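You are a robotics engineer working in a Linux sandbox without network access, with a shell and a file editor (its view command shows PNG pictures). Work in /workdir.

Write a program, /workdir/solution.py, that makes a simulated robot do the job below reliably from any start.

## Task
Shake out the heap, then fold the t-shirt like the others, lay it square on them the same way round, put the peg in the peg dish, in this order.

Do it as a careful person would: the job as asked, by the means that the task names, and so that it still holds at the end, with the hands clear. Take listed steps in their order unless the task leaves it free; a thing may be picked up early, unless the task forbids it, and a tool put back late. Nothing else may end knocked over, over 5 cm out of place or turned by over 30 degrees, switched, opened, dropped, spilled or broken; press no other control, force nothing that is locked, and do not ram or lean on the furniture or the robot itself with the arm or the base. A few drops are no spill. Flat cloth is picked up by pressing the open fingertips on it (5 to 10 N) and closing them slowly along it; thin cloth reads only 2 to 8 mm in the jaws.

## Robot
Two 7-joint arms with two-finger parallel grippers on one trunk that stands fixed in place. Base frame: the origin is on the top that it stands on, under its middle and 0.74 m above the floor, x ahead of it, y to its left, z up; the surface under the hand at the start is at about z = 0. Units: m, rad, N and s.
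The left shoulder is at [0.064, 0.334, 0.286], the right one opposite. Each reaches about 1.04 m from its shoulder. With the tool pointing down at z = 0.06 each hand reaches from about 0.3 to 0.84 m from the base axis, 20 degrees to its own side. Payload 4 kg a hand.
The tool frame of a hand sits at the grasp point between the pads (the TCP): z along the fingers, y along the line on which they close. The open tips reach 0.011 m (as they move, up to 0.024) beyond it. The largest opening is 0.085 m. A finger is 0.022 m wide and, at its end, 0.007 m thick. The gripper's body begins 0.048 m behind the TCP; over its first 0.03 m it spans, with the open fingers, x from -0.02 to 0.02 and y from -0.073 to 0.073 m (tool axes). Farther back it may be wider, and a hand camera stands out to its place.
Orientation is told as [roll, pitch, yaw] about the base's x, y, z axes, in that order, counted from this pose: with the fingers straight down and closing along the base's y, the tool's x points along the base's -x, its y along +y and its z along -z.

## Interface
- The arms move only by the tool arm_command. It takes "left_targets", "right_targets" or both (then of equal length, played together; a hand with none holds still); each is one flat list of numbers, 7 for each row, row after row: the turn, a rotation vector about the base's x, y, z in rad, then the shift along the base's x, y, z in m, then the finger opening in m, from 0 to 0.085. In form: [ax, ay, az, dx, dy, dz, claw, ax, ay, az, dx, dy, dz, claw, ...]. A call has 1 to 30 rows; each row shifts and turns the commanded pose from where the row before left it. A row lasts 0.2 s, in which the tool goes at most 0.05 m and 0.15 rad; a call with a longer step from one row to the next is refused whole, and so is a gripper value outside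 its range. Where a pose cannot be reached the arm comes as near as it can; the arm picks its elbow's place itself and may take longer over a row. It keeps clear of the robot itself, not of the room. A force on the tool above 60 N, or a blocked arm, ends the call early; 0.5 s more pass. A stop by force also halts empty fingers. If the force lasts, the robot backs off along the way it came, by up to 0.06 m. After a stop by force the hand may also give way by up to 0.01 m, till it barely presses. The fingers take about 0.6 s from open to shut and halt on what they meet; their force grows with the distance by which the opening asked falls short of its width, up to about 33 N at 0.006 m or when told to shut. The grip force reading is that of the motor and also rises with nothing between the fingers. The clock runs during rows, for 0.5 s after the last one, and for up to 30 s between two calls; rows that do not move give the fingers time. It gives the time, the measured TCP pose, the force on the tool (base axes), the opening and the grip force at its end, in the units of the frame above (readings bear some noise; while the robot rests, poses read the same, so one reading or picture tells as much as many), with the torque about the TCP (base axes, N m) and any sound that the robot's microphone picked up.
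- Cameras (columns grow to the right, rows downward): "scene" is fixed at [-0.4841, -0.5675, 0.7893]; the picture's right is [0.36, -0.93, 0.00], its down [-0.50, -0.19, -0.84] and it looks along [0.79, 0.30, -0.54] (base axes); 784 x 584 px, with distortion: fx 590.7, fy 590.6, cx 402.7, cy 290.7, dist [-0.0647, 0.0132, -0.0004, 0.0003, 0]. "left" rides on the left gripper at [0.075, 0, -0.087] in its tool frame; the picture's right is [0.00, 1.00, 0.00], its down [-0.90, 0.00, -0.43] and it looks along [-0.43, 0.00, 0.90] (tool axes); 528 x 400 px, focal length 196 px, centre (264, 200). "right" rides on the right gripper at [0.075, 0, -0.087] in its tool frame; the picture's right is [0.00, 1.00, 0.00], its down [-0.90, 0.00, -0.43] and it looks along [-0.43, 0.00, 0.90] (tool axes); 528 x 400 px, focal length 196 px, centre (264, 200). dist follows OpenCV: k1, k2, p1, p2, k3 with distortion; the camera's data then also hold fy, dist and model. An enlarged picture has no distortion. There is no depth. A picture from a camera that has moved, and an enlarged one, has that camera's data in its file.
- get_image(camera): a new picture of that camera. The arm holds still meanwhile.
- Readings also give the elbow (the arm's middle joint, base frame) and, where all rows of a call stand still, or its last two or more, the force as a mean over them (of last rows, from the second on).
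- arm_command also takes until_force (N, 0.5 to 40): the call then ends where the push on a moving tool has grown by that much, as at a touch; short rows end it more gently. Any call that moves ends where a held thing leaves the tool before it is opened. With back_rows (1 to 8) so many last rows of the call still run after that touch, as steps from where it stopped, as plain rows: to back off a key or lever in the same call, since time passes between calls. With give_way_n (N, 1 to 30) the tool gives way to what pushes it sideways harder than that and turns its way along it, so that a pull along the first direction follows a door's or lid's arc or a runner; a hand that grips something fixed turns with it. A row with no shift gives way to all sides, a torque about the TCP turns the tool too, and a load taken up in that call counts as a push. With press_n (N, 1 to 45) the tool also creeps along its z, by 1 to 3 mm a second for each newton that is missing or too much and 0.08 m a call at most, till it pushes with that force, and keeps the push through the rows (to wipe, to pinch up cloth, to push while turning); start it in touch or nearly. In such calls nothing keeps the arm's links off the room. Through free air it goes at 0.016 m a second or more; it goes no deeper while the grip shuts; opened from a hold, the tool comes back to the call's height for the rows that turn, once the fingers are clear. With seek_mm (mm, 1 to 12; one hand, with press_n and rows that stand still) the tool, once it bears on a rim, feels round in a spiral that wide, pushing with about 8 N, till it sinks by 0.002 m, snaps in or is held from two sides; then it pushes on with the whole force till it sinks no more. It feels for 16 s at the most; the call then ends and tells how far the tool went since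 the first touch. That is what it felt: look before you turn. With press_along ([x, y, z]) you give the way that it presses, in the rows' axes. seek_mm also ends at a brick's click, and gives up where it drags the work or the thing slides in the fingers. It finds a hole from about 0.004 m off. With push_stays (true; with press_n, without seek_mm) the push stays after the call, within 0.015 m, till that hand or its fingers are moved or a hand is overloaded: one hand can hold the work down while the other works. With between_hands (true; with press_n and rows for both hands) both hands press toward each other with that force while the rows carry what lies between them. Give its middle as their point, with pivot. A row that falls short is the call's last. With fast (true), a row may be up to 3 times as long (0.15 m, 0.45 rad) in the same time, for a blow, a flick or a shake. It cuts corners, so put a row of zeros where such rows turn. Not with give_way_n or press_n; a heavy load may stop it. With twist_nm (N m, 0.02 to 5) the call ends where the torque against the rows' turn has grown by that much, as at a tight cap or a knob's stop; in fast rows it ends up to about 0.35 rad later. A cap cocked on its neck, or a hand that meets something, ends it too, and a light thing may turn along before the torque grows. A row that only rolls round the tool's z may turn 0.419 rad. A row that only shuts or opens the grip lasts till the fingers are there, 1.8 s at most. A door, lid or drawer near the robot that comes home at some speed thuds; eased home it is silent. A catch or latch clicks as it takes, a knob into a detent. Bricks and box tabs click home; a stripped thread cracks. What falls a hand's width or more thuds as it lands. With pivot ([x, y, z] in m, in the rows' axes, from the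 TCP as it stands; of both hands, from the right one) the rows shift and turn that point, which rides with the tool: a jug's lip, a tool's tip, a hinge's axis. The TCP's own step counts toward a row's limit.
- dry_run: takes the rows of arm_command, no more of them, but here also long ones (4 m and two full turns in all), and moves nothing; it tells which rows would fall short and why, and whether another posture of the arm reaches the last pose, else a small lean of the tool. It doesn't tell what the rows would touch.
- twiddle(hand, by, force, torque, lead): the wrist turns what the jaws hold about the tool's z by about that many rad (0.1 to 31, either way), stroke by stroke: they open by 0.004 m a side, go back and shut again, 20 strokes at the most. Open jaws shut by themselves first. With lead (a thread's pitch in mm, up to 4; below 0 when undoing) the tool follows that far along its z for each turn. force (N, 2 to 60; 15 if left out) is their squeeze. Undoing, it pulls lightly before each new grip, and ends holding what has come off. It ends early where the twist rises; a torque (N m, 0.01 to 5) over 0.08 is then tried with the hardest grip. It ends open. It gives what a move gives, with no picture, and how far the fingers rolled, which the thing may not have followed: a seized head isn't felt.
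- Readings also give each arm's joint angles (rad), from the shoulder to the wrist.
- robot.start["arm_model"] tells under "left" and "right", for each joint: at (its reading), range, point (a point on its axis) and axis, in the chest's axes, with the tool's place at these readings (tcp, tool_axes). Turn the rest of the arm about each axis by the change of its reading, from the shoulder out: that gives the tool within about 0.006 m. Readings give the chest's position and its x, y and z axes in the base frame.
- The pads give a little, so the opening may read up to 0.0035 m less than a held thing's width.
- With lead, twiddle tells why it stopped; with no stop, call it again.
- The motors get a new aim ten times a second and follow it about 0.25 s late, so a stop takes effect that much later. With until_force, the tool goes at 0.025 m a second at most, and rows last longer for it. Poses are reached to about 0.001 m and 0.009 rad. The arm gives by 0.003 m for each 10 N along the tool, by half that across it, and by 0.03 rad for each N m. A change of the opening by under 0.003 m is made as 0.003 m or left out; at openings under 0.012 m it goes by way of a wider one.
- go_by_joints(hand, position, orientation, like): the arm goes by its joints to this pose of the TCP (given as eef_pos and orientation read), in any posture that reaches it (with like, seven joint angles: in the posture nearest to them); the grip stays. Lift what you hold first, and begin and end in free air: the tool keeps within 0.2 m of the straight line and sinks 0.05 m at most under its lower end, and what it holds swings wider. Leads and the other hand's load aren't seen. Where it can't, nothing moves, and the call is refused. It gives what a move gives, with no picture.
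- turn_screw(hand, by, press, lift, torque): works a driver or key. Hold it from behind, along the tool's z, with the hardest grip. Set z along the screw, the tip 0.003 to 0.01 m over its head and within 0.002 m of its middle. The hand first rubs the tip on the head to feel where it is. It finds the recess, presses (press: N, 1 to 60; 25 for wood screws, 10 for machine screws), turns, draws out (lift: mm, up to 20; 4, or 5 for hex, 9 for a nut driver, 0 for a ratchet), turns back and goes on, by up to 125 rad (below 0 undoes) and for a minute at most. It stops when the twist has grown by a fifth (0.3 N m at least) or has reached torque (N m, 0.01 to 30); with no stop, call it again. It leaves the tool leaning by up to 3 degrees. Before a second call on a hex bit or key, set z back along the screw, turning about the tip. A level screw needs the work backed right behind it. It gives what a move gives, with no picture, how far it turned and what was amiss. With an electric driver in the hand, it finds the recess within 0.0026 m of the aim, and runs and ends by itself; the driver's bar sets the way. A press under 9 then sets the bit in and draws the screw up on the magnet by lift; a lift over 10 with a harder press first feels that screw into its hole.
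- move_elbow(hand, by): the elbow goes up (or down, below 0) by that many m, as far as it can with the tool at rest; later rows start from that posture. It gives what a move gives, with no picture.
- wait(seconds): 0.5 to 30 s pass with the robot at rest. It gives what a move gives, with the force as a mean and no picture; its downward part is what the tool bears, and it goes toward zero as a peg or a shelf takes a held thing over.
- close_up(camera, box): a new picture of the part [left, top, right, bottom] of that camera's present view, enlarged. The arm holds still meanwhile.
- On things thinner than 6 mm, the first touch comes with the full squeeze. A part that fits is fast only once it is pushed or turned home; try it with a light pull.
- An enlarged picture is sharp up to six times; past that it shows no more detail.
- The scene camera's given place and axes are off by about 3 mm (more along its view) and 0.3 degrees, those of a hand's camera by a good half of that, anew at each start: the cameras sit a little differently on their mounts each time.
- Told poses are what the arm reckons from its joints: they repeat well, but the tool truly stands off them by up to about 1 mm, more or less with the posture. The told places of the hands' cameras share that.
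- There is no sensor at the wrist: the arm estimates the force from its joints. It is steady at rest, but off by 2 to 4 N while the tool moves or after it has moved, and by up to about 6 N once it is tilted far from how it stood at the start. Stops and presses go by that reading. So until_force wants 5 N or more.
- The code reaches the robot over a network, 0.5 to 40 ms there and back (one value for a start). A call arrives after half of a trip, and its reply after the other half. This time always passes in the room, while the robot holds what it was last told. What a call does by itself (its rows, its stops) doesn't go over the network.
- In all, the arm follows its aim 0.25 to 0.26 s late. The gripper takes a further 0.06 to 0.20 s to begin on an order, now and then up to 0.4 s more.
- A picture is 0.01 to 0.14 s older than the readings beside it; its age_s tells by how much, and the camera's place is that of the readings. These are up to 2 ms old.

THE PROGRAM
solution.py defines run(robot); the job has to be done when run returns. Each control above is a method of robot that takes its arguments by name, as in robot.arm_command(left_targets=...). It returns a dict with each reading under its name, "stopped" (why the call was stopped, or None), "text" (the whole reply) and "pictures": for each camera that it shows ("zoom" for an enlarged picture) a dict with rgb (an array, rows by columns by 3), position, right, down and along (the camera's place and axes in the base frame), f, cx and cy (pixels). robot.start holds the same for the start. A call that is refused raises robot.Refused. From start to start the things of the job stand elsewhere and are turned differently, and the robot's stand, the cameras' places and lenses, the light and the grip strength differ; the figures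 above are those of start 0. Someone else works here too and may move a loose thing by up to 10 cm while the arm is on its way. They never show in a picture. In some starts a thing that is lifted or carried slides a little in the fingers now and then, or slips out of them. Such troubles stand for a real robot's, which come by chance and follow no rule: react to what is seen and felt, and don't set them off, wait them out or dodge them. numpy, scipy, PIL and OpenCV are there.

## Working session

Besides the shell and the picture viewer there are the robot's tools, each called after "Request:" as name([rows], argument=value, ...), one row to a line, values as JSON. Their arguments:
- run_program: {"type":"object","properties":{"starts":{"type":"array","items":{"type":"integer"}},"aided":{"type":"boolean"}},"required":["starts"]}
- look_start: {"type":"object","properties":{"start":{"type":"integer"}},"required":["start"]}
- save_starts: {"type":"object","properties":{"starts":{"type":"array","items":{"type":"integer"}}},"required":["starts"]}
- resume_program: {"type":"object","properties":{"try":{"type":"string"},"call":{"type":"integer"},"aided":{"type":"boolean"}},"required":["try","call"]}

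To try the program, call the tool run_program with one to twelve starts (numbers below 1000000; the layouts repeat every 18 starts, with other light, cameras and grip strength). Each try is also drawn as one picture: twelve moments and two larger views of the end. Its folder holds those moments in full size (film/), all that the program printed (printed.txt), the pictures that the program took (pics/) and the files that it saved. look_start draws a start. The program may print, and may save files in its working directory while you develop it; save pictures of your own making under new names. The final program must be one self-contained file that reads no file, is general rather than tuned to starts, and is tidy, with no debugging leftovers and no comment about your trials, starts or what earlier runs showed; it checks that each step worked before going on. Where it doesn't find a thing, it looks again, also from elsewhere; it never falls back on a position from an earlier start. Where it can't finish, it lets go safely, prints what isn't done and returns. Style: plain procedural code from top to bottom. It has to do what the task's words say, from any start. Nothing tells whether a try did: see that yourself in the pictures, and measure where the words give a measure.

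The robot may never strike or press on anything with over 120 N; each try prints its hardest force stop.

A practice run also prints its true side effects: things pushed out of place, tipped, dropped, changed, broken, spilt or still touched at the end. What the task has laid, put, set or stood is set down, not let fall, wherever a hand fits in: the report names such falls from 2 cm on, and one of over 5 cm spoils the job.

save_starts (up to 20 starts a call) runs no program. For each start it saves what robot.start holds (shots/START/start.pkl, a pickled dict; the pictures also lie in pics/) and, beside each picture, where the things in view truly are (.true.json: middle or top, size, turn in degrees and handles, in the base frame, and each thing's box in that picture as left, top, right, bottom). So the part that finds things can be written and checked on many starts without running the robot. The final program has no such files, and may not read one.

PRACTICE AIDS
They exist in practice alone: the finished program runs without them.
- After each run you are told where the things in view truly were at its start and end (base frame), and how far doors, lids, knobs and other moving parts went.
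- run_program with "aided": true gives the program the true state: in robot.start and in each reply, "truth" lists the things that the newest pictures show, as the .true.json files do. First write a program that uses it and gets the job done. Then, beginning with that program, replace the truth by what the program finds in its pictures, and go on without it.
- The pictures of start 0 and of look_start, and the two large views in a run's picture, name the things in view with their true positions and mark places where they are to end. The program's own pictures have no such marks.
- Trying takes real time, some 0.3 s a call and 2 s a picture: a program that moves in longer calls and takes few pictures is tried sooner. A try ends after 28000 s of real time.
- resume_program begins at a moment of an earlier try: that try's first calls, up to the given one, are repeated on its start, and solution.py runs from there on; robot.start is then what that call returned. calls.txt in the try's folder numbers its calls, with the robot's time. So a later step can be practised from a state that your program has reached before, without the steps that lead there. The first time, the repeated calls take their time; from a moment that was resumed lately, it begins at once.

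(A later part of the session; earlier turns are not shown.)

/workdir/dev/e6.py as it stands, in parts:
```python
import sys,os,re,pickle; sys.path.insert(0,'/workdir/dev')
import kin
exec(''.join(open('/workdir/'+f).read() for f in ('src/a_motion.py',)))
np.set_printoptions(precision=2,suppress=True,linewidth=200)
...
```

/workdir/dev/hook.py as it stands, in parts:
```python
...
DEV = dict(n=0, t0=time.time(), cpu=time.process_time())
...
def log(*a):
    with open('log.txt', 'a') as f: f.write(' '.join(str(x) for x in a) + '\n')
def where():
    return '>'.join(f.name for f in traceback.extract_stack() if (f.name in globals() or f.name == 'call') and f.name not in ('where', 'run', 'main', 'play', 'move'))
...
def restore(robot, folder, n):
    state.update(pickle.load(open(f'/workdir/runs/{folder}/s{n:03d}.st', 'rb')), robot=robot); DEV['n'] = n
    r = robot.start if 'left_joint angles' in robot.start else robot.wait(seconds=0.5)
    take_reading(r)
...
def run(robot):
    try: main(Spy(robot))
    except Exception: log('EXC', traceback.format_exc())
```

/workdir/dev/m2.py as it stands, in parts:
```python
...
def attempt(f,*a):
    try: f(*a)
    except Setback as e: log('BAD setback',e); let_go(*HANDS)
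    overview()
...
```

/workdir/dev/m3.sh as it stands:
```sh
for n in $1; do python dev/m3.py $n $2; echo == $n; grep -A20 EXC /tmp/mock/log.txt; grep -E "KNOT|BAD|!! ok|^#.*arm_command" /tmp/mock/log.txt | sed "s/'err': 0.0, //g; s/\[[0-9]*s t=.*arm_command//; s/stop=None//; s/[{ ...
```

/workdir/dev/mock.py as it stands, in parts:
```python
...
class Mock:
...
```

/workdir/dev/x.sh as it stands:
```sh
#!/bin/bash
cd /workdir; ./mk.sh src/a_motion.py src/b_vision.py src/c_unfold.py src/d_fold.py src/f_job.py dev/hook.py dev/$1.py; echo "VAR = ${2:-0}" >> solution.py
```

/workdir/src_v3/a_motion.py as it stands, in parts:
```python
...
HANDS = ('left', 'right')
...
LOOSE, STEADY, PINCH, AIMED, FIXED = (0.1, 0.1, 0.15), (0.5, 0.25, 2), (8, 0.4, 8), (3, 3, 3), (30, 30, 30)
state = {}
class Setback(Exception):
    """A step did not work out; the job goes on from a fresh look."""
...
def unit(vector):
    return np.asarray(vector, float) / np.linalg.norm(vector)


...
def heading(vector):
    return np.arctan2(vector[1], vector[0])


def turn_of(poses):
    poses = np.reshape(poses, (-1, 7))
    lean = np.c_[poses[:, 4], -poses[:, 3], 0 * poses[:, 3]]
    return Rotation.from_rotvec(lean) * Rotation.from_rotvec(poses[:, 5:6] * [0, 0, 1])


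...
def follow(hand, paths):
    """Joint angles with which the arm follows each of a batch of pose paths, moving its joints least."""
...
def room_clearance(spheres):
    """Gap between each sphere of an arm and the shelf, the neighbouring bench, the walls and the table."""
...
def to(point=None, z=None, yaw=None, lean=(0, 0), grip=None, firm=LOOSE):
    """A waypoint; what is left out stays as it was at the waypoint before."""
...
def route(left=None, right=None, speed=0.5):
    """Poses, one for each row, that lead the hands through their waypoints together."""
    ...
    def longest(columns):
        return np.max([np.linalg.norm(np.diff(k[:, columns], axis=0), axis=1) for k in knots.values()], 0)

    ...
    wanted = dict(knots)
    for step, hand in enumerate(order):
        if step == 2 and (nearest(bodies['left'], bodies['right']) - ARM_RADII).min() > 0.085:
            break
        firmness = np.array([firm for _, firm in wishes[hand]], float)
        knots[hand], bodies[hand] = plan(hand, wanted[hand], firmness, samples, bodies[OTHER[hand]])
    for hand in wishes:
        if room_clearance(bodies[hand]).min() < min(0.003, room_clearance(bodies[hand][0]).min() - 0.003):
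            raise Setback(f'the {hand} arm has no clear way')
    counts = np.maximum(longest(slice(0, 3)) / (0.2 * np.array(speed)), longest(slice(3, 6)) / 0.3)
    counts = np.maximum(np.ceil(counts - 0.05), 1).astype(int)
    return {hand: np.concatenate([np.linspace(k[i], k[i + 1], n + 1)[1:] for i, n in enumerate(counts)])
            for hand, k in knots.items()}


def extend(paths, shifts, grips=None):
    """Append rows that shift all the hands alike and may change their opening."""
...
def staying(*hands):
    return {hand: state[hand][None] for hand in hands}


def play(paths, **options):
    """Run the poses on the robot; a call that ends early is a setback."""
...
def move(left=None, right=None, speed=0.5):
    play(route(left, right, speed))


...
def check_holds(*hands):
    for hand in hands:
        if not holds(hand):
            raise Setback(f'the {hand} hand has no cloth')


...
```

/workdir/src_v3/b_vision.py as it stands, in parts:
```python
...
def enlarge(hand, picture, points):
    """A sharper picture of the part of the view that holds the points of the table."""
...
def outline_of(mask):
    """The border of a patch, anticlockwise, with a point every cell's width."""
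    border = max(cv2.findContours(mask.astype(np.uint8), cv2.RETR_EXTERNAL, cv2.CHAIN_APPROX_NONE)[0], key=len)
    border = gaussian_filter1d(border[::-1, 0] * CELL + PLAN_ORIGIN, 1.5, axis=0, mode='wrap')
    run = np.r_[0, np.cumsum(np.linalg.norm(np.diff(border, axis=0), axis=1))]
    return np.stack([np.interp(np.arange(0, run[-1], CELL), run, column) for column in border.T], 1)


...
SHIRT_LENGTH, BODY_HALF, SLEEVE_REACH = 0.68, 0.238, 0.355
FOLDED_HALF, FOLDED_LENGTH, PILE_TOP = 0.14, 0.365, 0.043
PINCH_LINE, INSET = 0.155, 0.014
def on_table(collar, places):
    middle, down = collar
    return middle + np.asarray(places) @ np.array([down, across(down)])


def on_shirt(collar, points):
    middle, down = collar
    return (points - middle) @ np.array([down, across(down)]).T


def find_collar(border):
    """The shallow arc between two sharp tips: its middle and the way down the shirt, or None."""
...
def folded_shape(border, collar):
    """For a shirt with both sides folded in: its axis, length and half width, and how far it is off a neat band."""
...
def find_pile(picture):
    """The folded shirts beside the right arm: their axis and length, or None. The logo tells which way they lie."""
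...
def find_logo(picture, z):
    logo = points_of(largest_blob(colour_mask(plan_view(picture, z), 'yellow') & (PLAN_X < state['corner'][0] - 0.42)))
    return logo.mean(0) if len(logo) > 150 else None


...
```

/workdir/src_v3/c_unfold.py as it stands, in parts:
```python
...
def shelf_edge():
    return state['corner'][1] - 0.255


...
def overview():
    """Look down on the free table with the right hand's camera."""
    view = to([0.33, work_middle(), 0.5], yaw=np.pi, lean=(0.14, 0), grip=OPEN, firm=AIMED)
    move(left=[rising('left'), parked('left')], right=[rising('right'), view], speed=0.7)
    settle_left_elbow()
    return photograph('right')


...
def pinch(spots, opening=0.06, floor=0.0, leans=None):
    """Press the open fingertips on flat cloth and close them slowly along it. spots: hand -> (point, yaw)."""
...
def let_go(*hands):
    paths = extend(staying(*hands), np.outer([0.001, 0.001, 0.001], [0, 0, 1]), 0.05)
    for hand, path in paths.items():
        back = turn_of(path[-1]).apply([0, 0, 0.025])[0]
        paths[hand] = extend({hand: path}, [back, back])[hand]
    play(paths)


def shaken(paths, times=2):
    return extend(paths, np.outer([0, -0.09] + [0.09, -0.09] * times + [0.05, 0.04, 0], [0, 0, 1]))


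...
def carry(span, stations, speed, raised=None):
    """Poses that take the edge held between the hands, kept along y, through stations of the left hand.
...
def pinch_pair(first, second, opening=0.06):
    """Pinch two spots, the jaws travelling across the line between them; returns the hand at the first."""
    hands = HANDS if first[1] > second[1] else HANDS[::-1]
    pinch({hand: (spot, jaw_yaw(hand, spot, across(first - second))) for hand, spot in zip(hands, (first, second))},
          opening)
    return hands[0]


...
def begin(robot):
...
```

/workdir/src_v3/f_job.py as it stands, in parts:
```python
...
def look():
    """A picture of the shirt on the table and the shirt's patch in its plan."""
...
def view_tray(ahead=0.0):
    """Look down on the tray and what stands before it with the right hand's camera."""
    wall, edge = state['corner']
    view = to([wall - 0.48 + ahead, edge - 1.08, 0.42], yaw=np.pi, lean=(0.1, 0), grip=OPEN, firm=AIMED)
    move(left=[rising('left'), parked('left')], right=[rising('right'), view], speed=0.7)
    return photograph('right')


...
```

View /workdir/runs/020_start23/film.png

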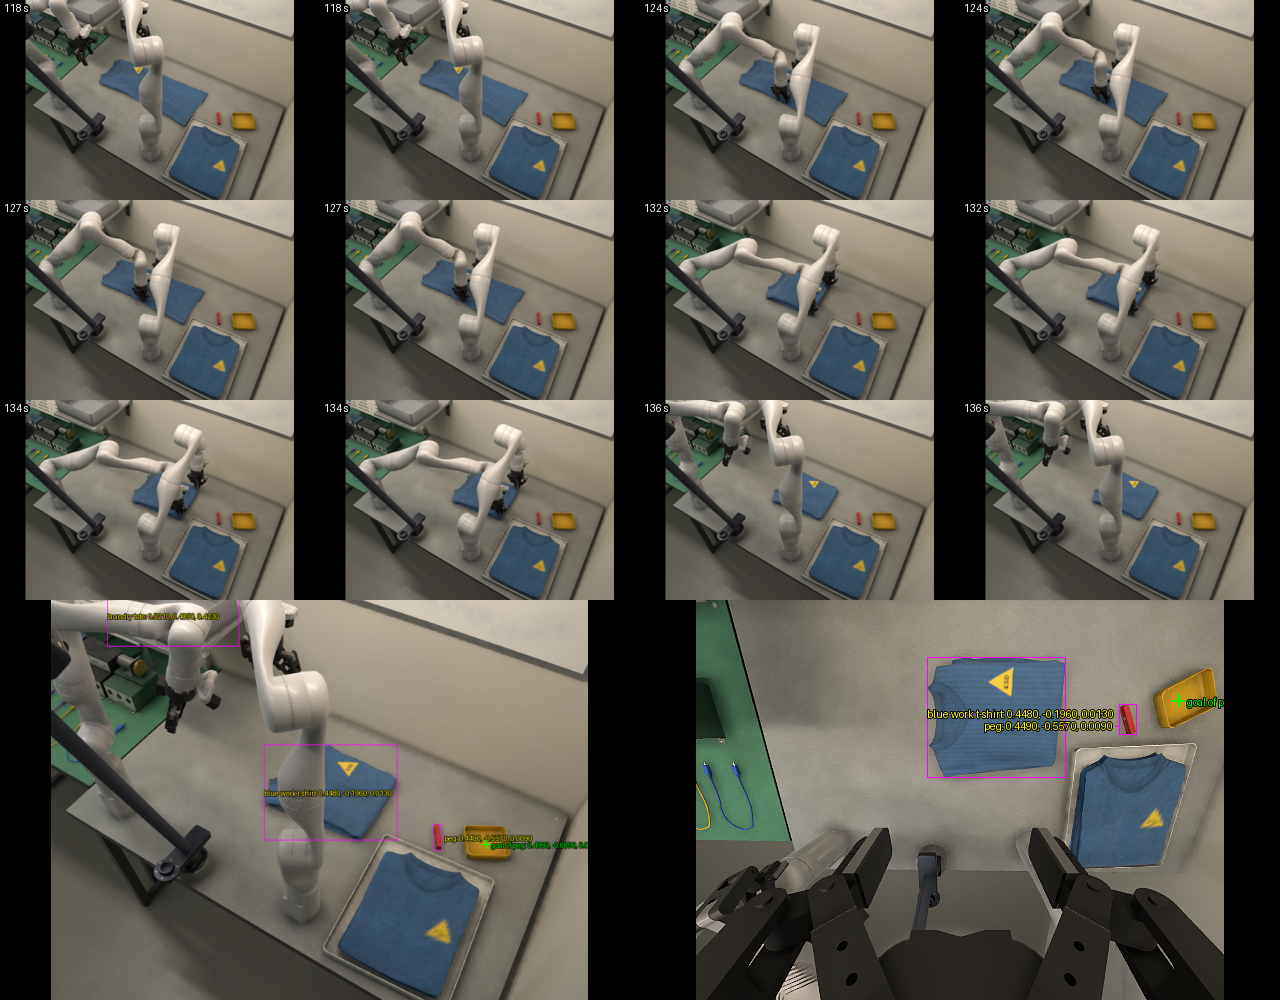

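View /workdir/v/a.png

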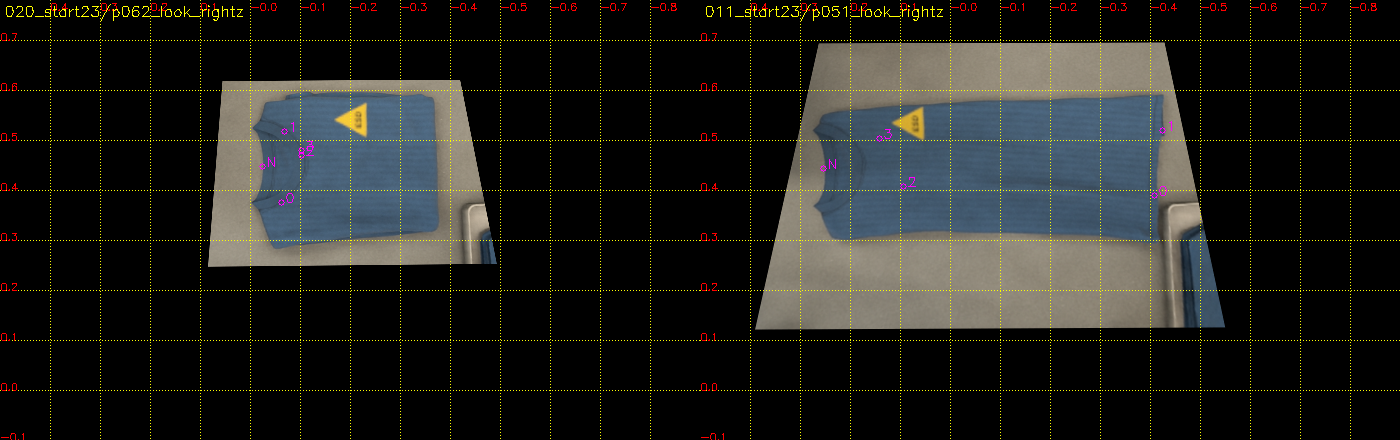

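```bash
cd /workdir; cat > src/d_fold.py <<'EOF'
# ---------------------------------------------------------------- folding

def sweep_off(way):
    """Open the jaws a little and sweep the pinched tufts flat before leaving them."""
    shifts = np.c_[np.outer([0.002, 0.004, 0.004, 0.015, 0.015, 0], way), [0.001, 0, 0.002, 0.004, 0.012, 0.03]]
    play(extend(staying(*HANDS), shifts, 0.03))


def fold_sides(shoulder, hem):
    """Hang the shirt from one fold line and lay it down in a zigzag, so that both sides go under it."""
    pinch_pair(shoulder, hem, 0.05)
    span = np.linalg.norm(shoulder - hem)
    width, depth = 2 * FOLDED_HALF, FOLDED_HALF + SLEEVE_REACH
    far, y = min(state['corner'][0] - 0.085, 0.6), shelf_edge() - 0.03
    start = far - (depth - width)
    play(shaken(carry(span, [(start - 0.08, y - 0.02, 0.35), (start - 0.04, y - 0.01, depth + 0.08)], 0.35), 0))
    check_holds(*HANDS)
    stations = [(start - 0.03, y - 0.01, depth + 0.03), (far - 0.02, y, width + 0.02), (far - 0.02, y, width - 0.02),
                (far - width + 0.07, y + 0.01, 0.07), (far - width + 0.005, y + 0.02, 0.032)]
    play(carry(span, stations, 0.25))
    check_holds(*HANDS)
    sweep_off([-1, 0])


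def fold_in_half(axis, length, half):
    """Lift the band by the line of its last fold and carry that over the hem, which rolls the lower half under."""
    line, sides = length / 2 + 0.009, dict(zip(HANDS, (INSET - half, half - INSET)))
    pinch({hand: (on_table(axis, [line, sides[hand]]), heading(axis[1]) + 1.5 * np.pi) for hand in HANDS}, 0.05)
    stations = [(0.27, 0.17), (0.15, 0.255), (0.3, 0.27), (0.43, 0.235), (0.52, 0.12), (0.56, 0.04)]
    move(speed=0.3, **{hand: [to(on_table(axis, [down, sides[hand]]), z=z, firm=(0.6, 1, 4)) for down, z in stations]
                       for hand in HANDS})
    check_holds(*HANDS)
    sweep_off(axis[1])


def by_fingertips(paths):
    """Shift poses so that the pinched cloth, not the TCP, follows them where the hands lean."""
    return {hand: path + np.c_[turn_of(path).apply([0, 0, 0.016]) - [0, 0, 0.016], np.zeros((len(path), 4))]
            for hand, path in paths.items()}


def abreast(span, stations, speed, leans, firm=(1, 1, 2)):
    """Poses that take the line between the hands through stations: its middle and the way that it faces."""
    return by_fingertips(route(speed=speed, **{
        hand: [to([x - side * span / 2 * np.sin(angle), y + side * span / 2 * np.cos(angle), z],
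                  yaw=angle + CARRY_YAW[hand], lean=lean, firm=firm) for x, y, z, angle in stations]
        for hand, side, lean in zip(HANDS, (1, -1), leans)}))


CARRY_YAW = {'left': np.pi / 2 + 0.15, 'right': np.pi / 2}
GRIP_DOWN = 0.055


def lift_folded(axis, half):
    """Take the folded shirt by its shoulders and the hem under them, and turn it to face the robot."""
    facing, span = heading(-axis[1]), 2 * (half - 0.025)
    spots = {hand: (on_table(axis, [GRIP_DOWN, side * span / 2]), facing + CARRY_YAW[hand])
             for hand, side in zip(HANDS, (-1, 1))}
    pinch(spots, 0.065, 0.002, leans={'left': (0.4, 0.06), 'right': (0, 0)})
    x, y = on_table(axis, [GRIP_DOWN, 0])
    stations = [(x, y - 0.04, 0.16, facing), (x - 0.01, y - 0.12, 0.3, 1.2), (0.42, y - 0.2, 0.38, 0.6)]
    play(abreast(span, stations, 0.3, [(0.3, -0.2), (0.1, 0)]))
    check_holds(*HANDS)
    return span


def lay_on_pile(pile, span, goal):
    """Swing the hanging shirt back over the pile, let it down there and draw it forward to its place."""
    facing = heading(-pile[1])
    rear = pile[0][0] - np.interp(pile[0][1], [-0.65, -0.57], [0.09, 0.15])

    def stations(places):
        return [(*on_table(pile, [down, 0]), z, facing) for down, z in places]

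    leans = [(-0.3, -1.15), (0, -0.1)]
    play(abreast(span, [(0.36, pile[0][1] + 0.14, 0.38, 0)] + stations([(rear - 0.16, 0.38), (rear, 0.38)]), 0.3, leans))
    check_holds(*HANDS)
    swing = extend(staying(*HANDS), np.outer([0.08, 0.08, 0, -0.08, -0.08], np.r_[-pile[1], 0]))
    places = [(rear, 0.33), (rear - 0.04, 0.22), (rear - 0.1, 0.16)]
    fall = abreast(span, stations(places), 1, [state[hand][3:5] for hand in HANDS], AIMED)
    play({hand: np.r_[swing[hand], fall[hand]] for hand in HANDS})
    play(abreast(span, stations([(goal, PILE_TOP + 0.045)]), 0.15, [(0.07, -0.45), (0, 0)]))
    sweep_off(-pile[1])
EOF
cat > dev/m3.py <<'EOF'
import sys,os; sys.path.insert(0,'/workdir/dev'); from mock import *
os.makedirs('/tmp/mock',exist_ok=True); os.chdir('/tmp/mock'); os.system('rm -f *')
src=''.join(open('/workdir/'+f).read() for f in ('src/a_motion.py','src/b_vision.py','src/c_unfold.py','src/d_fold.py','dev/hook.py'))
src=src.replace("raise Setback(f'the {hand} arm has no clear way')","c=room_clearance(bodies[hand]); i=np.unravel_index(c.argmin(),c.shape); log('BAD noway',hand,c.min(),i,c.shape,bodies[hand][i])")
src=src.replace("    counts = np.maximum(longest(slice(0, 3)) / (0.2","""    if len(sys.argv)>2 and re.search(sys.argv[2],where()):
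        for hand in wishes:
            q=follow(hand,np.concatenate([np.linspace(knots[hand][i],knots[hand][i+1],9)[1:] for i in range(len(samples))])[None])[0][7::8]
            for k,qq in zip(knots[hand][1:],q): log('KNOT',hand[0],k[:6].round(2),qq.round(2))
    counts = np.maximum(longest(slice(0, 3)) / (0.2""")
exec(src)
n=int(sys.argv[1])
def attempt(f,*a):
    try: return f(*a)
    except Setback as e: log('BAD setback',e); let_go(*HANDS)
def main(robot):
    global C
    begin(robot); overview()
    A=np.array; wall,edge=state['corner']
    C=A([min(wall-0.08,0.61)+0.02-0.14,shelf_edge()+0.05]); ax=(C,A([0,-1.0]))
    attempt(fold_sides,on_table(ax,[0.06,-0.155]),on_table(ax,[0.665,-0.155])); overview()
    ax=(A([min(wall-0.085,0.6)-0.16,shelf_edge()+0.04]),ax[1])
    attempt(fold_in_half,ax,0.68,0.135); overview()
    span=attempt(lift_folded,(ax[0]-[0,0.21],ax[1]),0.14)
    attempt(lay_on_pile,(A([wall-0.385,edge-1.085+(0.02 if n in(5,) else 0)]),A([-1.0,0])),span,0.085)
    overview()
run(Mock(n,globals()))
EOF
bash dev/m3.sh "5 12 0 6" "lift_folded|lay_on_pile" | cut -c1-150
```

```text
== 5
#1 begin rows=8 !! ok dt=2.1 arm=0.331 left room 0.046, j6 1.544, lim 0.328, right room 0.096, j6 1.323, lim 0.537
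#2 overview rows=5 !! ok dt=1.5 arm=0.152 left room 0.134, j6 1.536, lim 0.21, right room 0.281, j6 1.352, lim 0.254
#4 attempt>fold_sides>pinch_pair>pinch rows=12 !! ok dt=2.9 arm=0.203 left room 0.057, j6 0.447, lim 0.254, right room 0.088, j6 0.275, lim 0.147
#5 attempt>fold_sides>pinch_pair>pinch rows=8 !! ok dt=2.1 arm=0.483 left room 0.06, j6 0.447, lim 0.31, right room 0.088, j6 0.275, lim 0.147
#6 attempt>fold_sides rows=15 !! ok dt=3.6 arm=0.502 left room 0.044, j6 0.518, lim 0.253, right room 0.107, j6 0.36, lim 0.154
#7 attempt>fold_sides rows=17 !! ok dt=3.9 arm=0.447 left room 0.032, j6 0.729, lim 0.244, right room 0.094, j6 0.606, lim 0.287
#8 attempt>fold_sides>sweep_off rows=7 !! ok dt=1.9 arm=0.459 left room 0.086, j6 0.718, lim 0.353, right room 0.093, j6 0.58, lim 0.183
#9 overview rows=7 !! ok dt=2.0 arm=0.225 left room 0.111, j6 0.868, lim 0.394, right room 0.154, j6 0.755, lim 0.235
#11 attempt>fold_in_half>pinch rows=10 !! ok dt=2.6 arm=0.170 left room 0.087, j6 0.664, lim 0.509, right room 0.063, j6 0.916, lim 0.347
#12 attempt>fold_in_half>pinch rows=8 !! ok dt=2.1 arm=0.197 left room 0.087, j6 0.664, lim 0.831, right room 0.069, j6 0.916, lim 1.114
#13 attempt>fold_in_half rows=17 !! ok dt=3.9 arm=0.134 left room 0.086, j6 0.698, lim 0.703, right room 0.056, j6 0.823, lim 0.718
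#14 attempt>fold_in_half>sweep_off rows=7 !! BAD dt=1.9 arm=0.117 left room 0.103, j6 1.009, lim 0.796, right room 0.065, j6 0.823, lim 0.95
#15 overview rows=6 !! ok dt=1.8 arm=0.139 left room 0.162, j6 1.093, lim 0.306, right room 0.061, j6 0.948, lim 0.252
KNOT r [ 0.55 -0. 0.15 0. 0. 3.14] [ 0.48 0.81 -0.21 1.16 0.17 1.19 -0.69]
KNOT r [ 0.55 -0. 0.06 -0.05 -0. 3.14] [ 0.47 0.95 -0.21 1.17 0.16 1.08 -0.68]
KNOT r [ 0.55 -0. 0.04 -0.05 -0. 3.14] [ 0.47 0.99 -0.21 1.18 0.17 1.03 -0.68]
KNOT l [ 0.32 -0. 0.15 0.37 0.07 3.28] [ 1.27 0.42 0.16 1.98 0.45 0.7 -1.6 ]
KNOT l [ 0.32 -0. 0.06 0.3 0.05 3.29] [ 1.22 0.61 0.16 2.04 0.46 0.45 -1.65]
KNOT l [ 0.32 -0. 0.04 0.28 0.05 3.29] [ 1.21 0.67 0.17 2.05 0.46 0.38 -1.66]
#17 attempt>lift_folded>pinch rows=11 !! ok dt=3.0 arm=0.195 left room 0.086, j6 0.333, lim 0.373, right room 0.069, j6 0.989, lim 0.319
#18 attempt>lift_folded>pinch rows=9 !! ok dt=2.3 arm=0.230 left room 0.086, j6 0.333, lim 0.471, right room 0.076, j6 0.989, lim 1.036
KNOT r [ 0.55 -0.04 0.16 0.06 -0.01 3.14] [ 0.45 0.72 -0.18 1.31 0.18 1.08 -0.67]
KNOT r [ 0.54 -0.16 0.3 0.1 -0.01 2.76] [ 0.3 0.42 -0.09 1.36 0.09 1.27 -0.79]
KNOT r [ 0.48 -0.3 0.38 0.1 -0.01 2.18] [ 0.14 0.2 0.07 1.41 0. 1.43 -1.03]
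KNOT l [ 0.32 -0.04 0.16 0.3 -0.12 3.29] [ 1.12 0.38 0.04 1.98 0.35 0.56 -1.51]
KNOT l [ 0.32 -0.08 0.3 0.32 -0.21 2.91] [ 1.04 0.21 -0.1 1.72 0.28 0.9 -1.05]
KNOT l [ 0.36 -0.11 0.38 0.44 -0.26 2.34] [ 1. 0.2 -0.17 1.52 0.38 1.03 -0.5 ]
#19 attempt>lift_folded rows=10 !! ok dt=2.5 arm=0.225 left room 0.108, j6 0.375, lim 0.473, right room 0.075, j6 1.007, lim 0.605
KNOT r [ 0.36 -0.56 0.38 -0. -0.07 1.58] [-0.29 0.13 0.38 1.49 0. 1.49 -0.89]
KNOT r [ 0.3 -0.7 0.38 0.01 -0.17 1.57] [-0.56 0.22 0.51 1.41 -0.03 1.39 -0.53]
KNOT r [ 0.14 -0.7 0.38 -0.06 -0.14 1.56] [-0.74 0.09 0.62 1.56 0.04 1.39 -0.23]
KNOT l [ 0.36 -0.33 0.38 -0.18 -0.86 1.75] [ 0.58 0.67 -0.62 1.13 -0.32 0.79 0.58]
KNOT l [ 0.3 -0.47 0.38 -0.29 -1.06 1.73] [ 0.8 0.9 -0.67 0.9 -0.35 0.63 0.59]
KNOT l [ 0.14 -0.47 0.38 -0.54 -0.88 1.72] [ 0.97 0.87 -0.64 0.89 -0.37 0.78 0.36]
#20 attempt>lay_on_pile rows=11 !! ok dt=2.7 arm=0.132 left room 0.093, j6 0.591, lim 1.011, right room 0.093, j6 1.383, lim 0.552
KNOT r [ 0.14 -0.7 0.33 -0.06 -0.14 1.57] [-0.72 0.09 0.63 1.72 0.04 1.23 -0.23]
KNOT r [ 0.18 -0.7 0.22 -0.06 -0.13 1.57] [-0.7 0.24 0.59 1.93 -0.05 0.9 -0.27]
KNOT r [ 0.24 -0.7 0.16 -0.05 -0.13 1.57] [-0.65 0.39 0.53 1.96 -0.13 0.74 -0.34]
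KNOT l [ 0.14 -0.47 0.33 -0.54 -0.89 1.72] [ 0.95 0.93 -0.67 0.98 -0.41 0.67 0.47]
KNOT l [ 0.18 -0.47 0.22 -0.54 -0.87 1.72] [ 0.87 1.1 -0.72 1.02 -0.41 0.6 0.64]
KNOT l [ 0.24 -0.47 0.16 -0.53 -0.86 1.73] [ 0.83 1.23 -0.72 0.89 -0.38 0.68 0.73]
#21 attempt>lay_on_pile rows=9 !! ok dt=2.6 arm=0.132 left room 0.081, j6 0.571, lim 0.831, right room 0.09, j6 0.744, lim 0.57
KNOT r [ 0.27 -0.7 0.09 -0.03 -0.04 1.57] [-0.75 0.58 0.4 1.91 -0.28 0.68 -0.27]
KNOT l [ 0.27 -0.47 0.09 -0.1 -0.61 1.7 ] [ 1.12 1.16 -0.24 0.83 -0.17 0.63 0.39]
#22 attempt>lay_on_pile rows=3 !! ok dt=1.1 arm=0.221 left room 0.087, j6 0.588, lim 0.986, right room 0.077, j6 0.686, lim 0.572
#23 attempt>lay_on_pile>sweep_off rows=7 !! ok dt=1.9 arm=0.221 left room 0.131, j6 0.601, lim 1.046, right room 0.077, j6 0.686, lim 0.622
#24 overview rows=6 !! ok dt=1.9 arm=0.162 left room 0.142, j6 0.761, lim 0.255, right room 0.08, j6 0.884, lim 0.262
== 12
#1 begin rows=8 !! ok dt=2.1 arm=0.342 left room 0.057, j6 1.543, lim 0.354, right room 0.18, j6 1.226, lim 0.545
#2 overview rows=5 !! ok dt=1.5 arm=0.157 left room 0.081, j6 1.548, lim 0.174, right room 0.188, j6 1.254, lim 0.266 !! ok swing 0.51 e=0.000 
#5 attempt>fold_sides>pinch_pair>pinch rows=12 !! ok dt=3.0 arm=0.211 left room 0.042, j6 0.511, lim 0.261, right room 0.088, j6 0.378, lim 0.126
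#6 attempt>fold_sides>pinch_pair>pinch rows=8 !! ok dt=2.1 arm=0.457 left room 0.044, j6 0.511, lim 0.285, right room 0.088, j6 0.378, lim 0.126
#7 attempt>fold_sides rows=15 !! ok dt=3.6 arm=0.247 left room 0.052, j6 0.579, lim 0.121, right room 0.107, j6 0.466, lim 0.136
#8 attempt>fold_sides rows=20 !! ok dt=4.5 arm=0.234 left room 0.035, j6 0.685, lim 0.109, right room 0.071, j6 0.623, lim 0.249
#9 attempt>fold_sides>sweep_off rows=7 !! ok dt=1.9 arm=0.422 left room 0.076, j6 0.682, lim 0.337, right room 0.092, j6 0.604, lim 0.183
#10 overview rows=7 !! ok dt=2.0 arm=0.193 left room 0.071, j6 0.853, lim 0.307, right room 0.154, j6 0.781, lim 0.228
#12 attempt>fold_in_half>pinch rows=10 !! ok dt=2.7 arm=0.165 left room 0.085, j6 0.722, lim 0.39, right room 0.033, j6 0.38, lim 0.383
#13 attempt>fold_in_half>pinch rows=8 !! ok dt=2.1 arm=0.180 left room 0.091, j6 0.722, lim 0.865, right room 0.038, j6 0.38, lim 0.663
#14 attempt>fold_in_half rows=17 !! ok dt=3.9 arm=0.132 left room 0.059, j6 0.747, lim 0.674, right room 0.032, j6 0.382, lim 0.55
#15 attempt>fold_in_half>sweep_off rows=7 !! ok dt=1.9 arm=0.126 left room 0.102, j6 0.975, lim 0.844, right room 0.028, j6 0.382, lim 0.555
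#16 overview rows=5 !! ok dt=1.8 arm=0.134 left room 0.097, j6 1.056, lim 0.347, right room 0.03, j6 0.514, lim 0.272
KNOT r [ 0.51 -0.05 0.15 0.15 0. 3.14] [ 0.32 0.64 -0.45 1.57 0.46 0.91 -0.94]
KNOT r [ 0.51 -0.05 0.06 0.23 -0. 3.14] [ 0.43 0.74 -0.31 1.71 0.62 0.61 -1.13]
KNOT r [ 0.51 -0.05 0.04 0.21 -0. 3.14] [ 0.44 0.79 -0.29 1.71 0.63 0.57 -1.15]
KNOT l [ 0.28 -0.05 0.15 0.37 0.07 3.28] [ 1.72 0.52 0.6 1.9 0.13 0.72 -1.42]
KNOT l [ 0.28 -0.05 0.06 0.34 0.05 3.29] [ 1.62 0.69 0.51 1.98 0.04 0.47 -1.41]
KNOT l [ 0.28 -0.05 0.04 0.31 0.05 3.29] [ 1.57 0.74 0.46 1.98 0.02 0.41 -1.39]
#18 attempt>lift_folded>pinch rows=11 !! ok dt=2.9 arm=0.187 left room 0.088, j6 0.387, lim 0.412, right room 0.025, j6 0.519, lim 0.349
#19 attempt>lift_folded>pinch rows=9 !! ok dt=2.3 arm=0.225 left room 0.088, j6 0.387, lim 0.545, right room 0.044, j6 0.519, lim 0.797
KNOT r [ 0.51 -0.09 0.16 0.22 -0.03 3.13] [ 0.31 0.55 -0.39 1.69 0.49 0.82 -0.96]
KNOT r [ 0.5 -0.21 0.3 0.14 -0.05 2.76] [ 0.04 0.29 -0.38 1.58 0.23 1.19 -0.86]
KNOT r [ 0.48 -0.34 0.38 0.14 -0.04 2.18] [-0.18 0.17 -0.22 1.46 0.08 1.37 -1.01]
KNOT l [ 0.28 -0.09 0.16 0.27 -0.14 3.29] [ 1.53 0.44 0.45 1.91 0. 0.6 -1.29]
KNOT l [ 0.28 -0.13 0.3 0.26 -0.23 2.91] [ 1.49 0.28 0.36 1.62 0.06 0.94 -0.96]
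KNOT l [ 0.36 -0.15 0.38 0.43 -0.26 2.34] [ 1.39 0.3 0.3 1.38 0.21 1.04 -0.39]
#20 attempt>lift_folded rows=10 !! ok dt=2.5 arm=0.222 left room 0.11, j6 0.422, lim 0.545, right room 0.034, j6 0.565, lim 0.662
KNOT r [ 0.36 -0.63 0.38 0.02 -0.08 1.58] [-0.65 0.21 0.12 1.39 0.02 1.47 -0.79]
KNOT r [ 0.25 -0.77 0.38 -0. -0.15 1.57] [-0.95 0.3 0.24 1.28 -0.01 1.42 -0.4 ]
KNOT r [ 0.09 -0.77 0.38 -0.07 -0.12 1.56] [-1.19 0.24 0.33 1.38 0. 1.43 -0.08]
KNOT l [ 0.36 -0.4 0.38 -0.19 -0.89 1.75] [ 0.84 0.74 -0.24 0.92 -0.6 0.88 0.67]
KNOT l [ 0.25 -0.54 0.38 -0.35 -1.08 1.73] [ 1.05 0.97 -0.32 0.67 -0.67 0.73 0.63]
KNOT l [ 0.09 -0.54 0.38 -0.82 -0.94 1.72] [ 1.13 1.08 -0.46 0.55 -0.78 0.96 0.49]
#21 attempt>lay_on_pile rows=12 !! ok dt=2.9 arm=0.135 left room 0.033, j6 0.702, lim 1.032, right room 0.068, j6 1.381, lim 0.57
KNOT r [ 0.09 -0.77 0.33 -0.07 -0.12 1.57] [-1.18 0.23 0.34 1.54 0. 1.27 -0.07]
KNOT r [ 0.13 -0.77 0.22 -0.07 -0.11 1.57] [-1.12 0.35 0.31 1.75 -0.02 0.96 -0.16]
KNOT r [ 0.19 -0.77 0.16 -0.07 -0.11 1.57] [-1.02 0.46 0.28 1.8 -0.04 0.81 -0.28]
KNOT l [ 0.09 -0.54 0.33 -0.82 -0.94 1.72] [ 1.12 1.14 -0.47 0.62 -0.83 0.9 0.61]
KNOT l [ 0.13 -0.54 0.22 -0.82 -0.93 1.72] [ 1.06 1.31 -0.51 0.6 -0.85 0.9 0.77]
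KNOT l [ 0.19 -0.54 0.16 -0.79 -0.97 1.72] [ 1.03 1.46 -0.5 0.42 -0.84 0.98 0.83]
#22 attempt>lay_on_pile rows=9 !! BAD dt=3.6 arm=0.135 left err 0.024, room 0.037, j6 0.942, lim 0.317, right room 0.065, j6 0.816, lim 0.531
KNOT r [ 0.17 -0.77 0.09 -0.05 -0.01 1.57] [-1.14 0.62 0.21 1.8 -0.11 0.74 -0.18]
KNOT l [ 0.17 -0.54 0.09 -0.29 -0.63 1.7 ] [ 1.49 1.54 1.78 0.44 -2.32 1.29 0.43]
#23 attempt>lay_on_pile rows=3 !! ok dt=1.1 arm=0.163 left room 0.134, j6 1.333, lim 0.356, right room 0.053, j6 0.746, lim 0.726
#24 attempt>lay_on_pile>sweep_off rows=7 !! ok dt=1.9 arm=0.163 left room 0.132, j6 1.319, lim 0.65, right room 0.053, j6 0.746, lim 0.736
#25 overview rows=7 !! BAD dt=2.8 arm=0.128 left err 0.009, room 0.105, j6 1.276, lim -0.002, right room 0.056, j6 0.91, lim 0.278
== 0
#1 begin rows=8 !! ok dt=2.1 arm=0.369 left room 0.058, j6 1.538, lim 0.32, right room 0.128, j6 1.209, lim 0.681
#2 overview rows=5 !! ok dt=1.5 arm=0.157 left room 0.117, j6 1.542, lim 0.188, right room 0.277, j6 1.29, lim 0.266
#4 attempt>fold_sides>pinch_pair>pinch rows=12 !! ok dt=2.9 arm=0.209 left room 0.051, j6 0.533, lim 0.231, right room 0.087, j6 0.331, lim 0.218
#5 attempt>fold_sides>pinch_pair>pinch rows=8 !! ok dt=2.1 arm=0.484 left room 0.054, j6 0.533, lim 0.407, right room 0.087, j6 0.331, lim 0.218
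#6 attempt>fold_sides rows=15 !! ok dt=3.6 arm=0.472 left room 0.04, j6 0.592, lim 0.379, right room 0.107, j6 0.401, lim 0.224
#7 attempt>fold_sides rows=17 !! ok dt=3.9 arm=0.415 left room 0.032, j6 0.809, lim 0.343, right room 0.093, j6 0.616, lim 0.37
#8 attempt>fold_sides>sweep_off rows=7 !! ok dt=1.9 arm=0.422 left room 0.085, j6 0.802, lim 0.458, right room 0.092, j6 0.594, lim 0.272
#9 overview rows=7 !! ok dt=1.9 arm=0.251 left room 0.112, j6 0.933, lim 0.496, right room 0.153, j6 0.766, lim 0.274
#11 attempt>fold_in_half>pinch rows=10 !! ok dt=2.5 arm=0.177 left room 0.088, j6 0.807, lim 0.595, right room 0.052, j6 0.907, lim 0.358
#12 attempt>fold_in_half>pinch rows=8 !! ok dt=2.1 arm=0.198 left room 0.088, j6 0.807, lim 1.024, right room 0.061, j6 0.907, lim 1.116
#13 attempt>fold_in_half rows=17 !! ok dt=3.9 arm=0.134 left room 0.084, j6 0.834, lim 0.741, right room 0.048, j6 0.828, lim 0.726
#14 attempt>fold_in_half>sweep_off rows=7 !! BAD dt=1.9 arm=0.123 left room 0.101, j6 1.073, lim 0.665, right room 0.058, j6 0.828, lim 0.942
#15 overview rows=7 !! ok dt=1.9 arm=0.138 left room 0.143, j6 1.236, lim 0.152, right room 0.053, j6 0.959, lim 0.264
KNOT r [ 0.55 -0.05 0.15 -0. 0.01 3.14] [ 0.27 0.79 -0.46 1.27 0.35 1.16 -0.75]
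KNOT r [ 0.55 -0.05 0.06 -0.05 -0. 3.14] [ 0.27 0.93 -0.44 1.28 0.37 1.05 -0.75]
KNOT r [ 0.55 -0.05 0.04 -0.05 -0. 3.14] [ 0.28 0.97 -0.43 1.29 0.38 1.01 -0.76]
KNOT l [ 0.32 -0.05 0.15 0.37 0.07 3.28] [ 1.42 0.51 0.31 1.83 0.31 0.75 -1.51]
KNOT l [ 0.32 -0.05 0.06 0.33 0.05 3.29] [ 1.38 0.68 0.29 1.9 0.29 0.51 -1.56]
KNOT l [ 0.32 -0.05 0.04 0.33 0.05 3.29] [ 1.37 0.74 0.29 1.91 0.29 0.45 -1.57]
#17 attempt>lift_folded>pinch rows=11 !! ok dt=2.9 arm=0.172 left room 0.087, j6 0.409, lim 0.222, right room 0.061, j6 0.953, lim 0.332
#18 attempt>lift_folded>pinch rows=9 !! ok dt=2.3 arm=0.230 left room 0.087, j6 0.409, lim 0.607, right room 0.069, j6 0.953, lim 1.072
KNOT r [ 0.55 -0.09 0.16 0.06 -0.01 3.14] [ 0.23 0.7 -0.42 1.41 0.36 1.06 -0.73]
KNOT r [ 0.54 -0.21 0.3 0.1 -0.02 2.76] [ 0.02 0.4 -0.37 1.42 0.21 1.26 -0.79]
KNOT r [ 0.48 -0.35 0.38 0.11 -0.03 2.18] [-0.19 0.2 -0.22 1.43 0.07 1.42 -0.99]
KNOT l [ 0.32 -0.09 0.16 0.3 -0.13 3.29] [ 1.28 0.46 0.19 1.85 0.22 0.61 -1.43]
KNOT l [ 0.32 -0.13 0.3 0.31 -0.22 2.91] [ 1.21 0.31 0.06 1.58 0.22 0.94 -1.03]
KNOT l [ 0.36 -0.16 0.38 0.43 -0.27 2.34] [ 1.16 0.31 -0.03 1.37 0.34 1.07 -0.49]
#19 attempt>lift_folded rows=10 !! ok dt=2.5 arm=0.225 left room 0.108, j6 0.444, lim 0.607, right room 0.067, j6 0.974, lim 0.613
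KNOT r [ 0.36 -0.63 0.38 0.01 -0.08 1.58] [-0.68 0.23 0.1 1.37 0.02 1.48 -0.78]
KNOT r [ 0.25 -0.77 0.38 -0. -0.15 1.57] [-0.98 0.31 0.21 1.27 -0. 1.43 -0.4 ]
KNOT r [ 0.09 -0.77 0.38 -0.07 -0.11 1.56] [-1.22 0.25 0.3 1.36 0.01 1.44 -0.08]
KNOT l [ 0.36 -0.4 0.38 -0.2 -0.91 1.74] [ 0.72 0.8 -0.56 0.91 -0.31 0.81 0.54]
KNOT l [ 0.25 -0.54 0.38 -0.34 -1.1 1.72] [ 0.97 1.02 -0.62 0.65 -0.34 0.66 0.52]
KNOT l [ 0.09 -0.54 0.38 -0.79 -0.97 1.72] [ 1.08 1.12 -0.75 0.56 -0.47 0.86 0.42]
#20 attempt>lay_on_pile rows=12 !! ok dt=2.9 arm=0.133 left room 0.076, j6 0.61, lim 1.011, right room 0.067, j6 1.427, lim 0.56
KNOT r [ 0.09 -0.77 0.33 -0.07 -0.11 1.57] [-1.21 0.25 0.31 1.52 0.01 1.28 -0.07]
KNOT r [ 0.13 -0.77 0.22 -0.07 -0.1 1.57] [-1.14 0.36 0.28 1.73 -0.01 0.97 -0.16]
KNOT r [ 0.19 -0.77 0.16 -0.07 -0.1 1.57] [-1.04 0.47 0.25 1.78 -0.03 0.82 -0.28]
KNOT l [ 0.09 -0.54 0.33 -0.8 -0.97 1.72] [ 1.05 1.18 -0.78 0.64 -0.5 0.78 0.54]
KNOT l [ 0.13 -0.54 0.22 -0.8 -0.95 1.72] [ 1.01 1.36 -0.82 0.61 -0.5 0.8 0.69]
KNOT l [ 0.19 -0.54 0.16 -0.78 -0.98 1.72] [ 0.99 1.5 -0.82 0.41 -0.48 0.92 0.77]
#21 attempt>lay_on_pile rows=9 !! BAD dt=2.6 arm=0.133 left err 0.02, room 0.094, j6 0.752, lim 0.714, right room 0.065, j6 0.825, lim 0.524
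KNOT r [ 0.27 -0.77 0.09 0.01 -0.02 1.57] [-1.04 0.66 0.15 1.7 -0.13 0.77 -0.32]
KNOT l [ 0.27 -0.54 0.09 -0.16 -0.72 1.69] [ 1.16 1.36 -0.29 0.46 -0.21 0.74 0.43]
#22 attempt>lay_on_pile rows=4 !! ok dt=1.3 arm=0.238 left room 0.089, j6 0.689, lim 0.737, right room 0.054, j6 0.773, lim 0.754
#23 attempt>lay_on_pile>sweep_off rows=7 !! ok dt=1.9 arm=0.238 left room 0.123, j6 0.69, lim 0.837, right room 0.054, j6 0.773, lim 0.833
#24 overview rows=7 !! ok dt=2.0 arm=0.139 left room 0.144, j6 0.729, lim 0.173, right room 0.056, j6 0.938, lim 0.274
== 6
#1 begin rows=8 !! ok dt=2.1 arm=0.338 left room 0.09, j6 1.539, lim 0.373, right room 0.132, j6 1.195, lim 0.671
#2 overview rows=5 !! ok dt=1.5 arm=0.172 left room 0.164, j6 1.513, lim 0.318, right room 0.275, j6 1.288, lim 0.227
#4 attempt>fold_sides>pinch_pair>pinch rows=12 !! ok dt=3.0 arm=0.219 left room 0.069, j6 0.369, lim 0.228, right room 0.086, j6 0.186, lim 0.119
#5 attempt>fold_sides>pinch_pair>pinch rows=8 !! ok dt=2.1 arm=0.462 left room 0.073, j6 0.369, lim 0.228, right room 0.086, j6 0.186, lim 0.119
#6 attempt>fold_sides rows=15 !! ok dt=3.6 arm=0.506 left room 0.047, j6 0.45, lim 0.178, right room 0.106, j6 0.283, lim 0.138
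#7 attempt>fold_sides rows=17 !! ok dt=3.9 arm=0.440 left room 0.032, j6 0.581, lim 0.179, right room 0.093, j6 0.469, lim 0.25
#8 attempt>fold_sides>sweep_off rows=7 !! ok dt=1.9 arm=0.488 left room 0.089, j6 0.566, lim 0.203, right room 0.091, j6 0.438, lim 0.137
#9 overview rows=7 !! ok dt=2.0 arm=0.219 left room 0.107, j6 0.741, lim 0.244, right room 0.152, j6 0.658, lim 0.198
#11 attempt>fold_in_half>pinch rows=10 !! ok dt=2.6 arm=0.192 left room 0.086, j6 0.536, lim 0.604, right room 0.063, j6 0.978, lim 0.32
#12 attempt>fold_in_half>pinch rows=8 !! ok dt=2.1 arm=0.206 left room 0.086, j6 0.536, lim 0.649, right room 0.07, j6 0.978, lim 1.053
#13 attempt>fold_in_half rows=17 !! ok dt=3.9 arm=0.151 left room 0.089, j6 0.578, lim 0.587, right room 0.056, j6 0.884, lim 0.678
#14 attempt>fold_in_half>sweep_off rows=7 !! ok dt=1.9 arm=0.128 left room 0.105, j6 0.932, lim 0.899, right room 0.064, j6 0.882, lim 0.982
#15 overview rows=5 !! ok dt=1.6 arm=0.137 left room 0.174, j6 1.018, lim 0.302, right room 0.06, j6 1.031, lim 0.22
KNOT r [0.55 0.06 0.15 0. 0. 3.14] [ 0.53 0.91 -0.33 0.97 0.27 1.29 -0.81]
KNOT r [ 0.55 0.06 0.06 -0.05 -0. 3.14] [ 0.52 1.05 -0.33 0.98 0.27 1.19 -0.8 ]
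KNOT r [ 0.55 0.06 0.04 -0.06 -0. 3.14] [ 0.52 1.08 -0.33 0.98 0.28 1.16 -0.8 ]
KNOT l [0.32 0.06 0.15 0.35 0.07 3.28] [ 1.11 0.32 0.05 2.13 0.54 0.64 -1.62]
KNOT l [0.32 0.06 0.06 0.23 0.04 3.29] [ 1. 0.53 0.04 2.17 0.52 0.38 -1.59]
KNOT l [0.32 0.06 0.04 0.2 0.03 3.29] [ 0.98 0.6 0.04 2.17 0.53 0.32 -1.59]
#17 attempt>lift_folded>pinch rows=11 !! ok dt=3.0 arm=0.171 left room 0.085, j6 0.259, lim 0.341, right room 0.069, j6 1.108, lim 0.285
#18 attempt>lift_folded>pinch rows=9 !! ok dt=2.3 arm=0.230 left room 0.085, j6 0.259, lim 0.341, right room 0.075, j6 1.108, lim 0.917
KNOT r [ 0.55 0.02 0.16 0.07 -0.01 3.14] [ 0.49 0.81 -0.3 1.16 0.29 1.17 -0.81]
KNOT r [ 0.54 -0.1 0.3 0.1 -0.01 2.76] [ 0.34 0.48 -0.24 1.27 0.18 1.32 -0.96]
KNOT r [ 0.48 -0.24 0.38 0.08 -0.01 2.18] [ 0.17 0.24 -0.09 1.37 0.06 1.46 -1.22]
KNOT l [ 0.32 0.02 0.16 0.27 -0.1 3.29] [ 0.91 0.3 -0.11 2.1 0.39 0.55 -1.46]
KNOT l [ 0.32 -0.02 0.3 0.33 -0.21 2.92] [ 0.84 0.1 -0.24 1.86 0.27 0.86 -0.99]
KNOT l [ 0.36 -0.05 0.38 0.45 -0.25 2.34] [ 0.82 0.09 -0.28 1.66 0.36 0.99 -0.44]
#19 attempt>lift_folded rows=10 !! ok dt=2.5 arm=0.225 left room 0.107, j6 0.313, lim 0.345, right room 0.074, j6 1.122, lim 0.572
KNOT r [ 0.36 -0.52 0.38 -0.01 -0.07 1.58] [-0.3 0.09 0.24 1.54 0.04 1.49 -1.02]
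KNOT r [ 0.31 -0.66 0.38 0.01 -0.16 1.57] [-0.54 0.16 0.39 1.47 0.03 1.39 -0.66]
KNOT r [ 0.15 -0.66 0.38 -0.06 -0.12 1.56] [-0.7 0.01 0.52 1.63 0.1 1.41 -0.38]
KNOT l [ 0.36 -0.29 0.38 -0.21 -0.89 1.74] [ 0.47 0.61 -0.64 1.26 -0.46 0.78 0.72]
KNOT l [ 0.31 -0.43 0.38 -0.27 -1.08 1.73] [ 0.7 0.83 -0.69 1.07 -0.48 0.57 0.74]
KNOT l [ 0.15 -0.43 0.38 -0.46 -0.94 1.72] [ 0.88 0.74 -0.64 1.16 -0.5 0.61 0.52]
#20 attempt>lay_on_pile rows=12 !! ok dt=2.9 arm=0.128 left room 0.111, j6 0.538, lim 0.871, right room 0.07, j6 1.387, lim 0.546
KNOT r [ 0.15 -0.66 0.33 -0.06 -0.12 1.57] [-0.7 0.01 0.53 1.79 0.1 1.25 -0.37]
KNOT r [ 0.19 -0.66 0.22 -0.07 -0.12 1.57] [-0.68 0.18 0.5 2. 0.03 0.9 -0.42]
KNOT r [ 0.25 -0.66 0.16 -0.06 -0.12 1.57] [-0.62 0.34 0.44 2.03 -0.05 0.73 -0.51]
KNOT l [ 0.15 -0.43 0.33 -0.47 -0.94 1.72] [ 0.85 0.81 -0.69 1.24 -0.54 0.5 0.64]
KNOT l [ 0.19 -0.43 0.22 -0.47 -0.91 1.72] [ 0.78 1.01 -0.75 1.26 -0.53 0.42 0.82]
KNOT l [ 0.25 -0.43 0.16 -0.45 -0.9 1.73] [ 0.73 1.14 -0.73 1.15 -0.49 0.49 0.9 ]
#21 attempt>lay_on_pile rows=9 !! ok dt=2.4 arm=0.127 left room 0.098, j6 0.399, lim 1.051, right room 0.067, j6 0.74, lim 0.507
KNOT r [ 0.27 -0.66 0.09 -0.05 -0.03 1.57] [-0.72 0.53 0.33 2. -0.18 0.64 -0.42]
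KNOT l [ 0.27 -0.43 0.09 -0.1 -0.65 1.7 ] [ 1.08 1.06 -0.22 1.09 -0.35 0.47 0.57]
#22 attempt>lay_on_pile rows=3 !! ok dt=1.1 arm=0.223 left room 0.105, j6 0.425, lim 1.071, right room 0.056, j6 0.642, lim 0.507
#23 attempt>lay_on_pile>sweep_off rows=7 !! ok dt=1.9 arm=0.227 left room 0.13, j6 0.443, lim 1.154, right room 0.056, j6 0.642, lim 0.531
#24 overview rows=6 !! ok dt=2.0 arm=0.221 left room 0.174, j6 0.593, lim 0.568, right room 0.059, j6 0.855, lim 0.232
```

```bash
cd /workdir; cat > dev/x1.py <<'EOF'
def ending(shape):
    picture = view_tray(); pile, length = find_pile(picture); logo = find_logo(picture, PILE_TOP)
    log('PILE', pile, length, on_shirt(pile, logo))
    span = lift_folded(shape[0], shape[2])
    lay_on_pile(pile, span, GRIP_DOWN + 0.03 + (length - shape[1]) / 2)
    picture = view_tray(); log('PLACED', find_pile(picture), on_shirt(pile, find_logo(picture, PILE_TOP + 0.015)))
    enlarge('right', picture, on_table(pile, [[-0.08, -0.18], [-0.08, 0.18], [0.4, -0.18], [0.4, 0.18]]))
def main(robot):
    restore(robot, '011_start23', 51); DEV['snap'] = 'lift_folded|lay_on_pile'
    fold_in_half((np.array([0.439, 0.269]), unit([0.015, -1.0])), 0.682, 0.132)
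    picture, mask = look(); border = outline_of(mask); collar = find_collar(border)
    shape = collar and folded_shape(border, collar); log('SHAPE', shape)
    ending(shape)
EOF
bash dev/x.sh x1
```

```text
(no output)
```

Request:
resume_program(try="011_start23", call=51, aided=true)

```text
start 23: the program ran to its end; ended at 163 s after 19 calls; force stops 0; side effects: work shirt is still touched; picture: runs/021_start23/film.png
truly, at the start (base frame, m): blue work t-shirt middle [0.169, -0.085, 0.041], its own corners (two of the hem, then the upper outer ends) [[0.074, -0.097, 0.009], [0.177, -0.063, 0.001], [0.082, -0.192, 0.008], [0.095, -0.021, 0.001]], the middle of its top edge [0.274, -0.119, 0.004], 12% lying open; peg middle [0.449, -0.557, 0.009], turned -61.0 degrees; peg dish top [0.498, -0.689, 0.004], turned -61.0 degrees; peg dish middle [0.498, -0.689, 0.015], turned -61.0 degrees; folded work t-shirt middle [0.175, -0.601, 0.033], turned -86.0 degrees; folded work t-shirt middle [0.188, -0.593, 0.013], turned -88.0 degrees; shirt tray middle [0.18, -0.598, 0.013], turned -87.0 degrees
truly, at the end (base frame, m): blue work t-shirt middle [0.257, -0.564, 0.199], its own corners (two of the hem, then the upper outer ends) [[0.291, -0.528, 0.356], [0.282, -0.405, 0.006], [0.317, -0.642, 0.146], [0.295, -0.58, 0.289]], the middle of its top edge [0.309, -0.603, 0.345], 12% lying open; peg middle [0.449, -0.557, 0.009], turned -61.0 degrees; peg dish top [0.498, -0.689, 0.004], turned -61.0 degrees; folded work t-shirt middle [0.175, -0.601, 0.033], turned -86.0 degrees; folded work t-shirt middle [0.188, -0.593, 0.013], turned -88.0 degrees; shirt tray middle [0.18, -0.598, 0.013], turned -87.0 degrees; peg dish middle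 [0.498, -0.689, 0.015], turned -61.0 degrees
```

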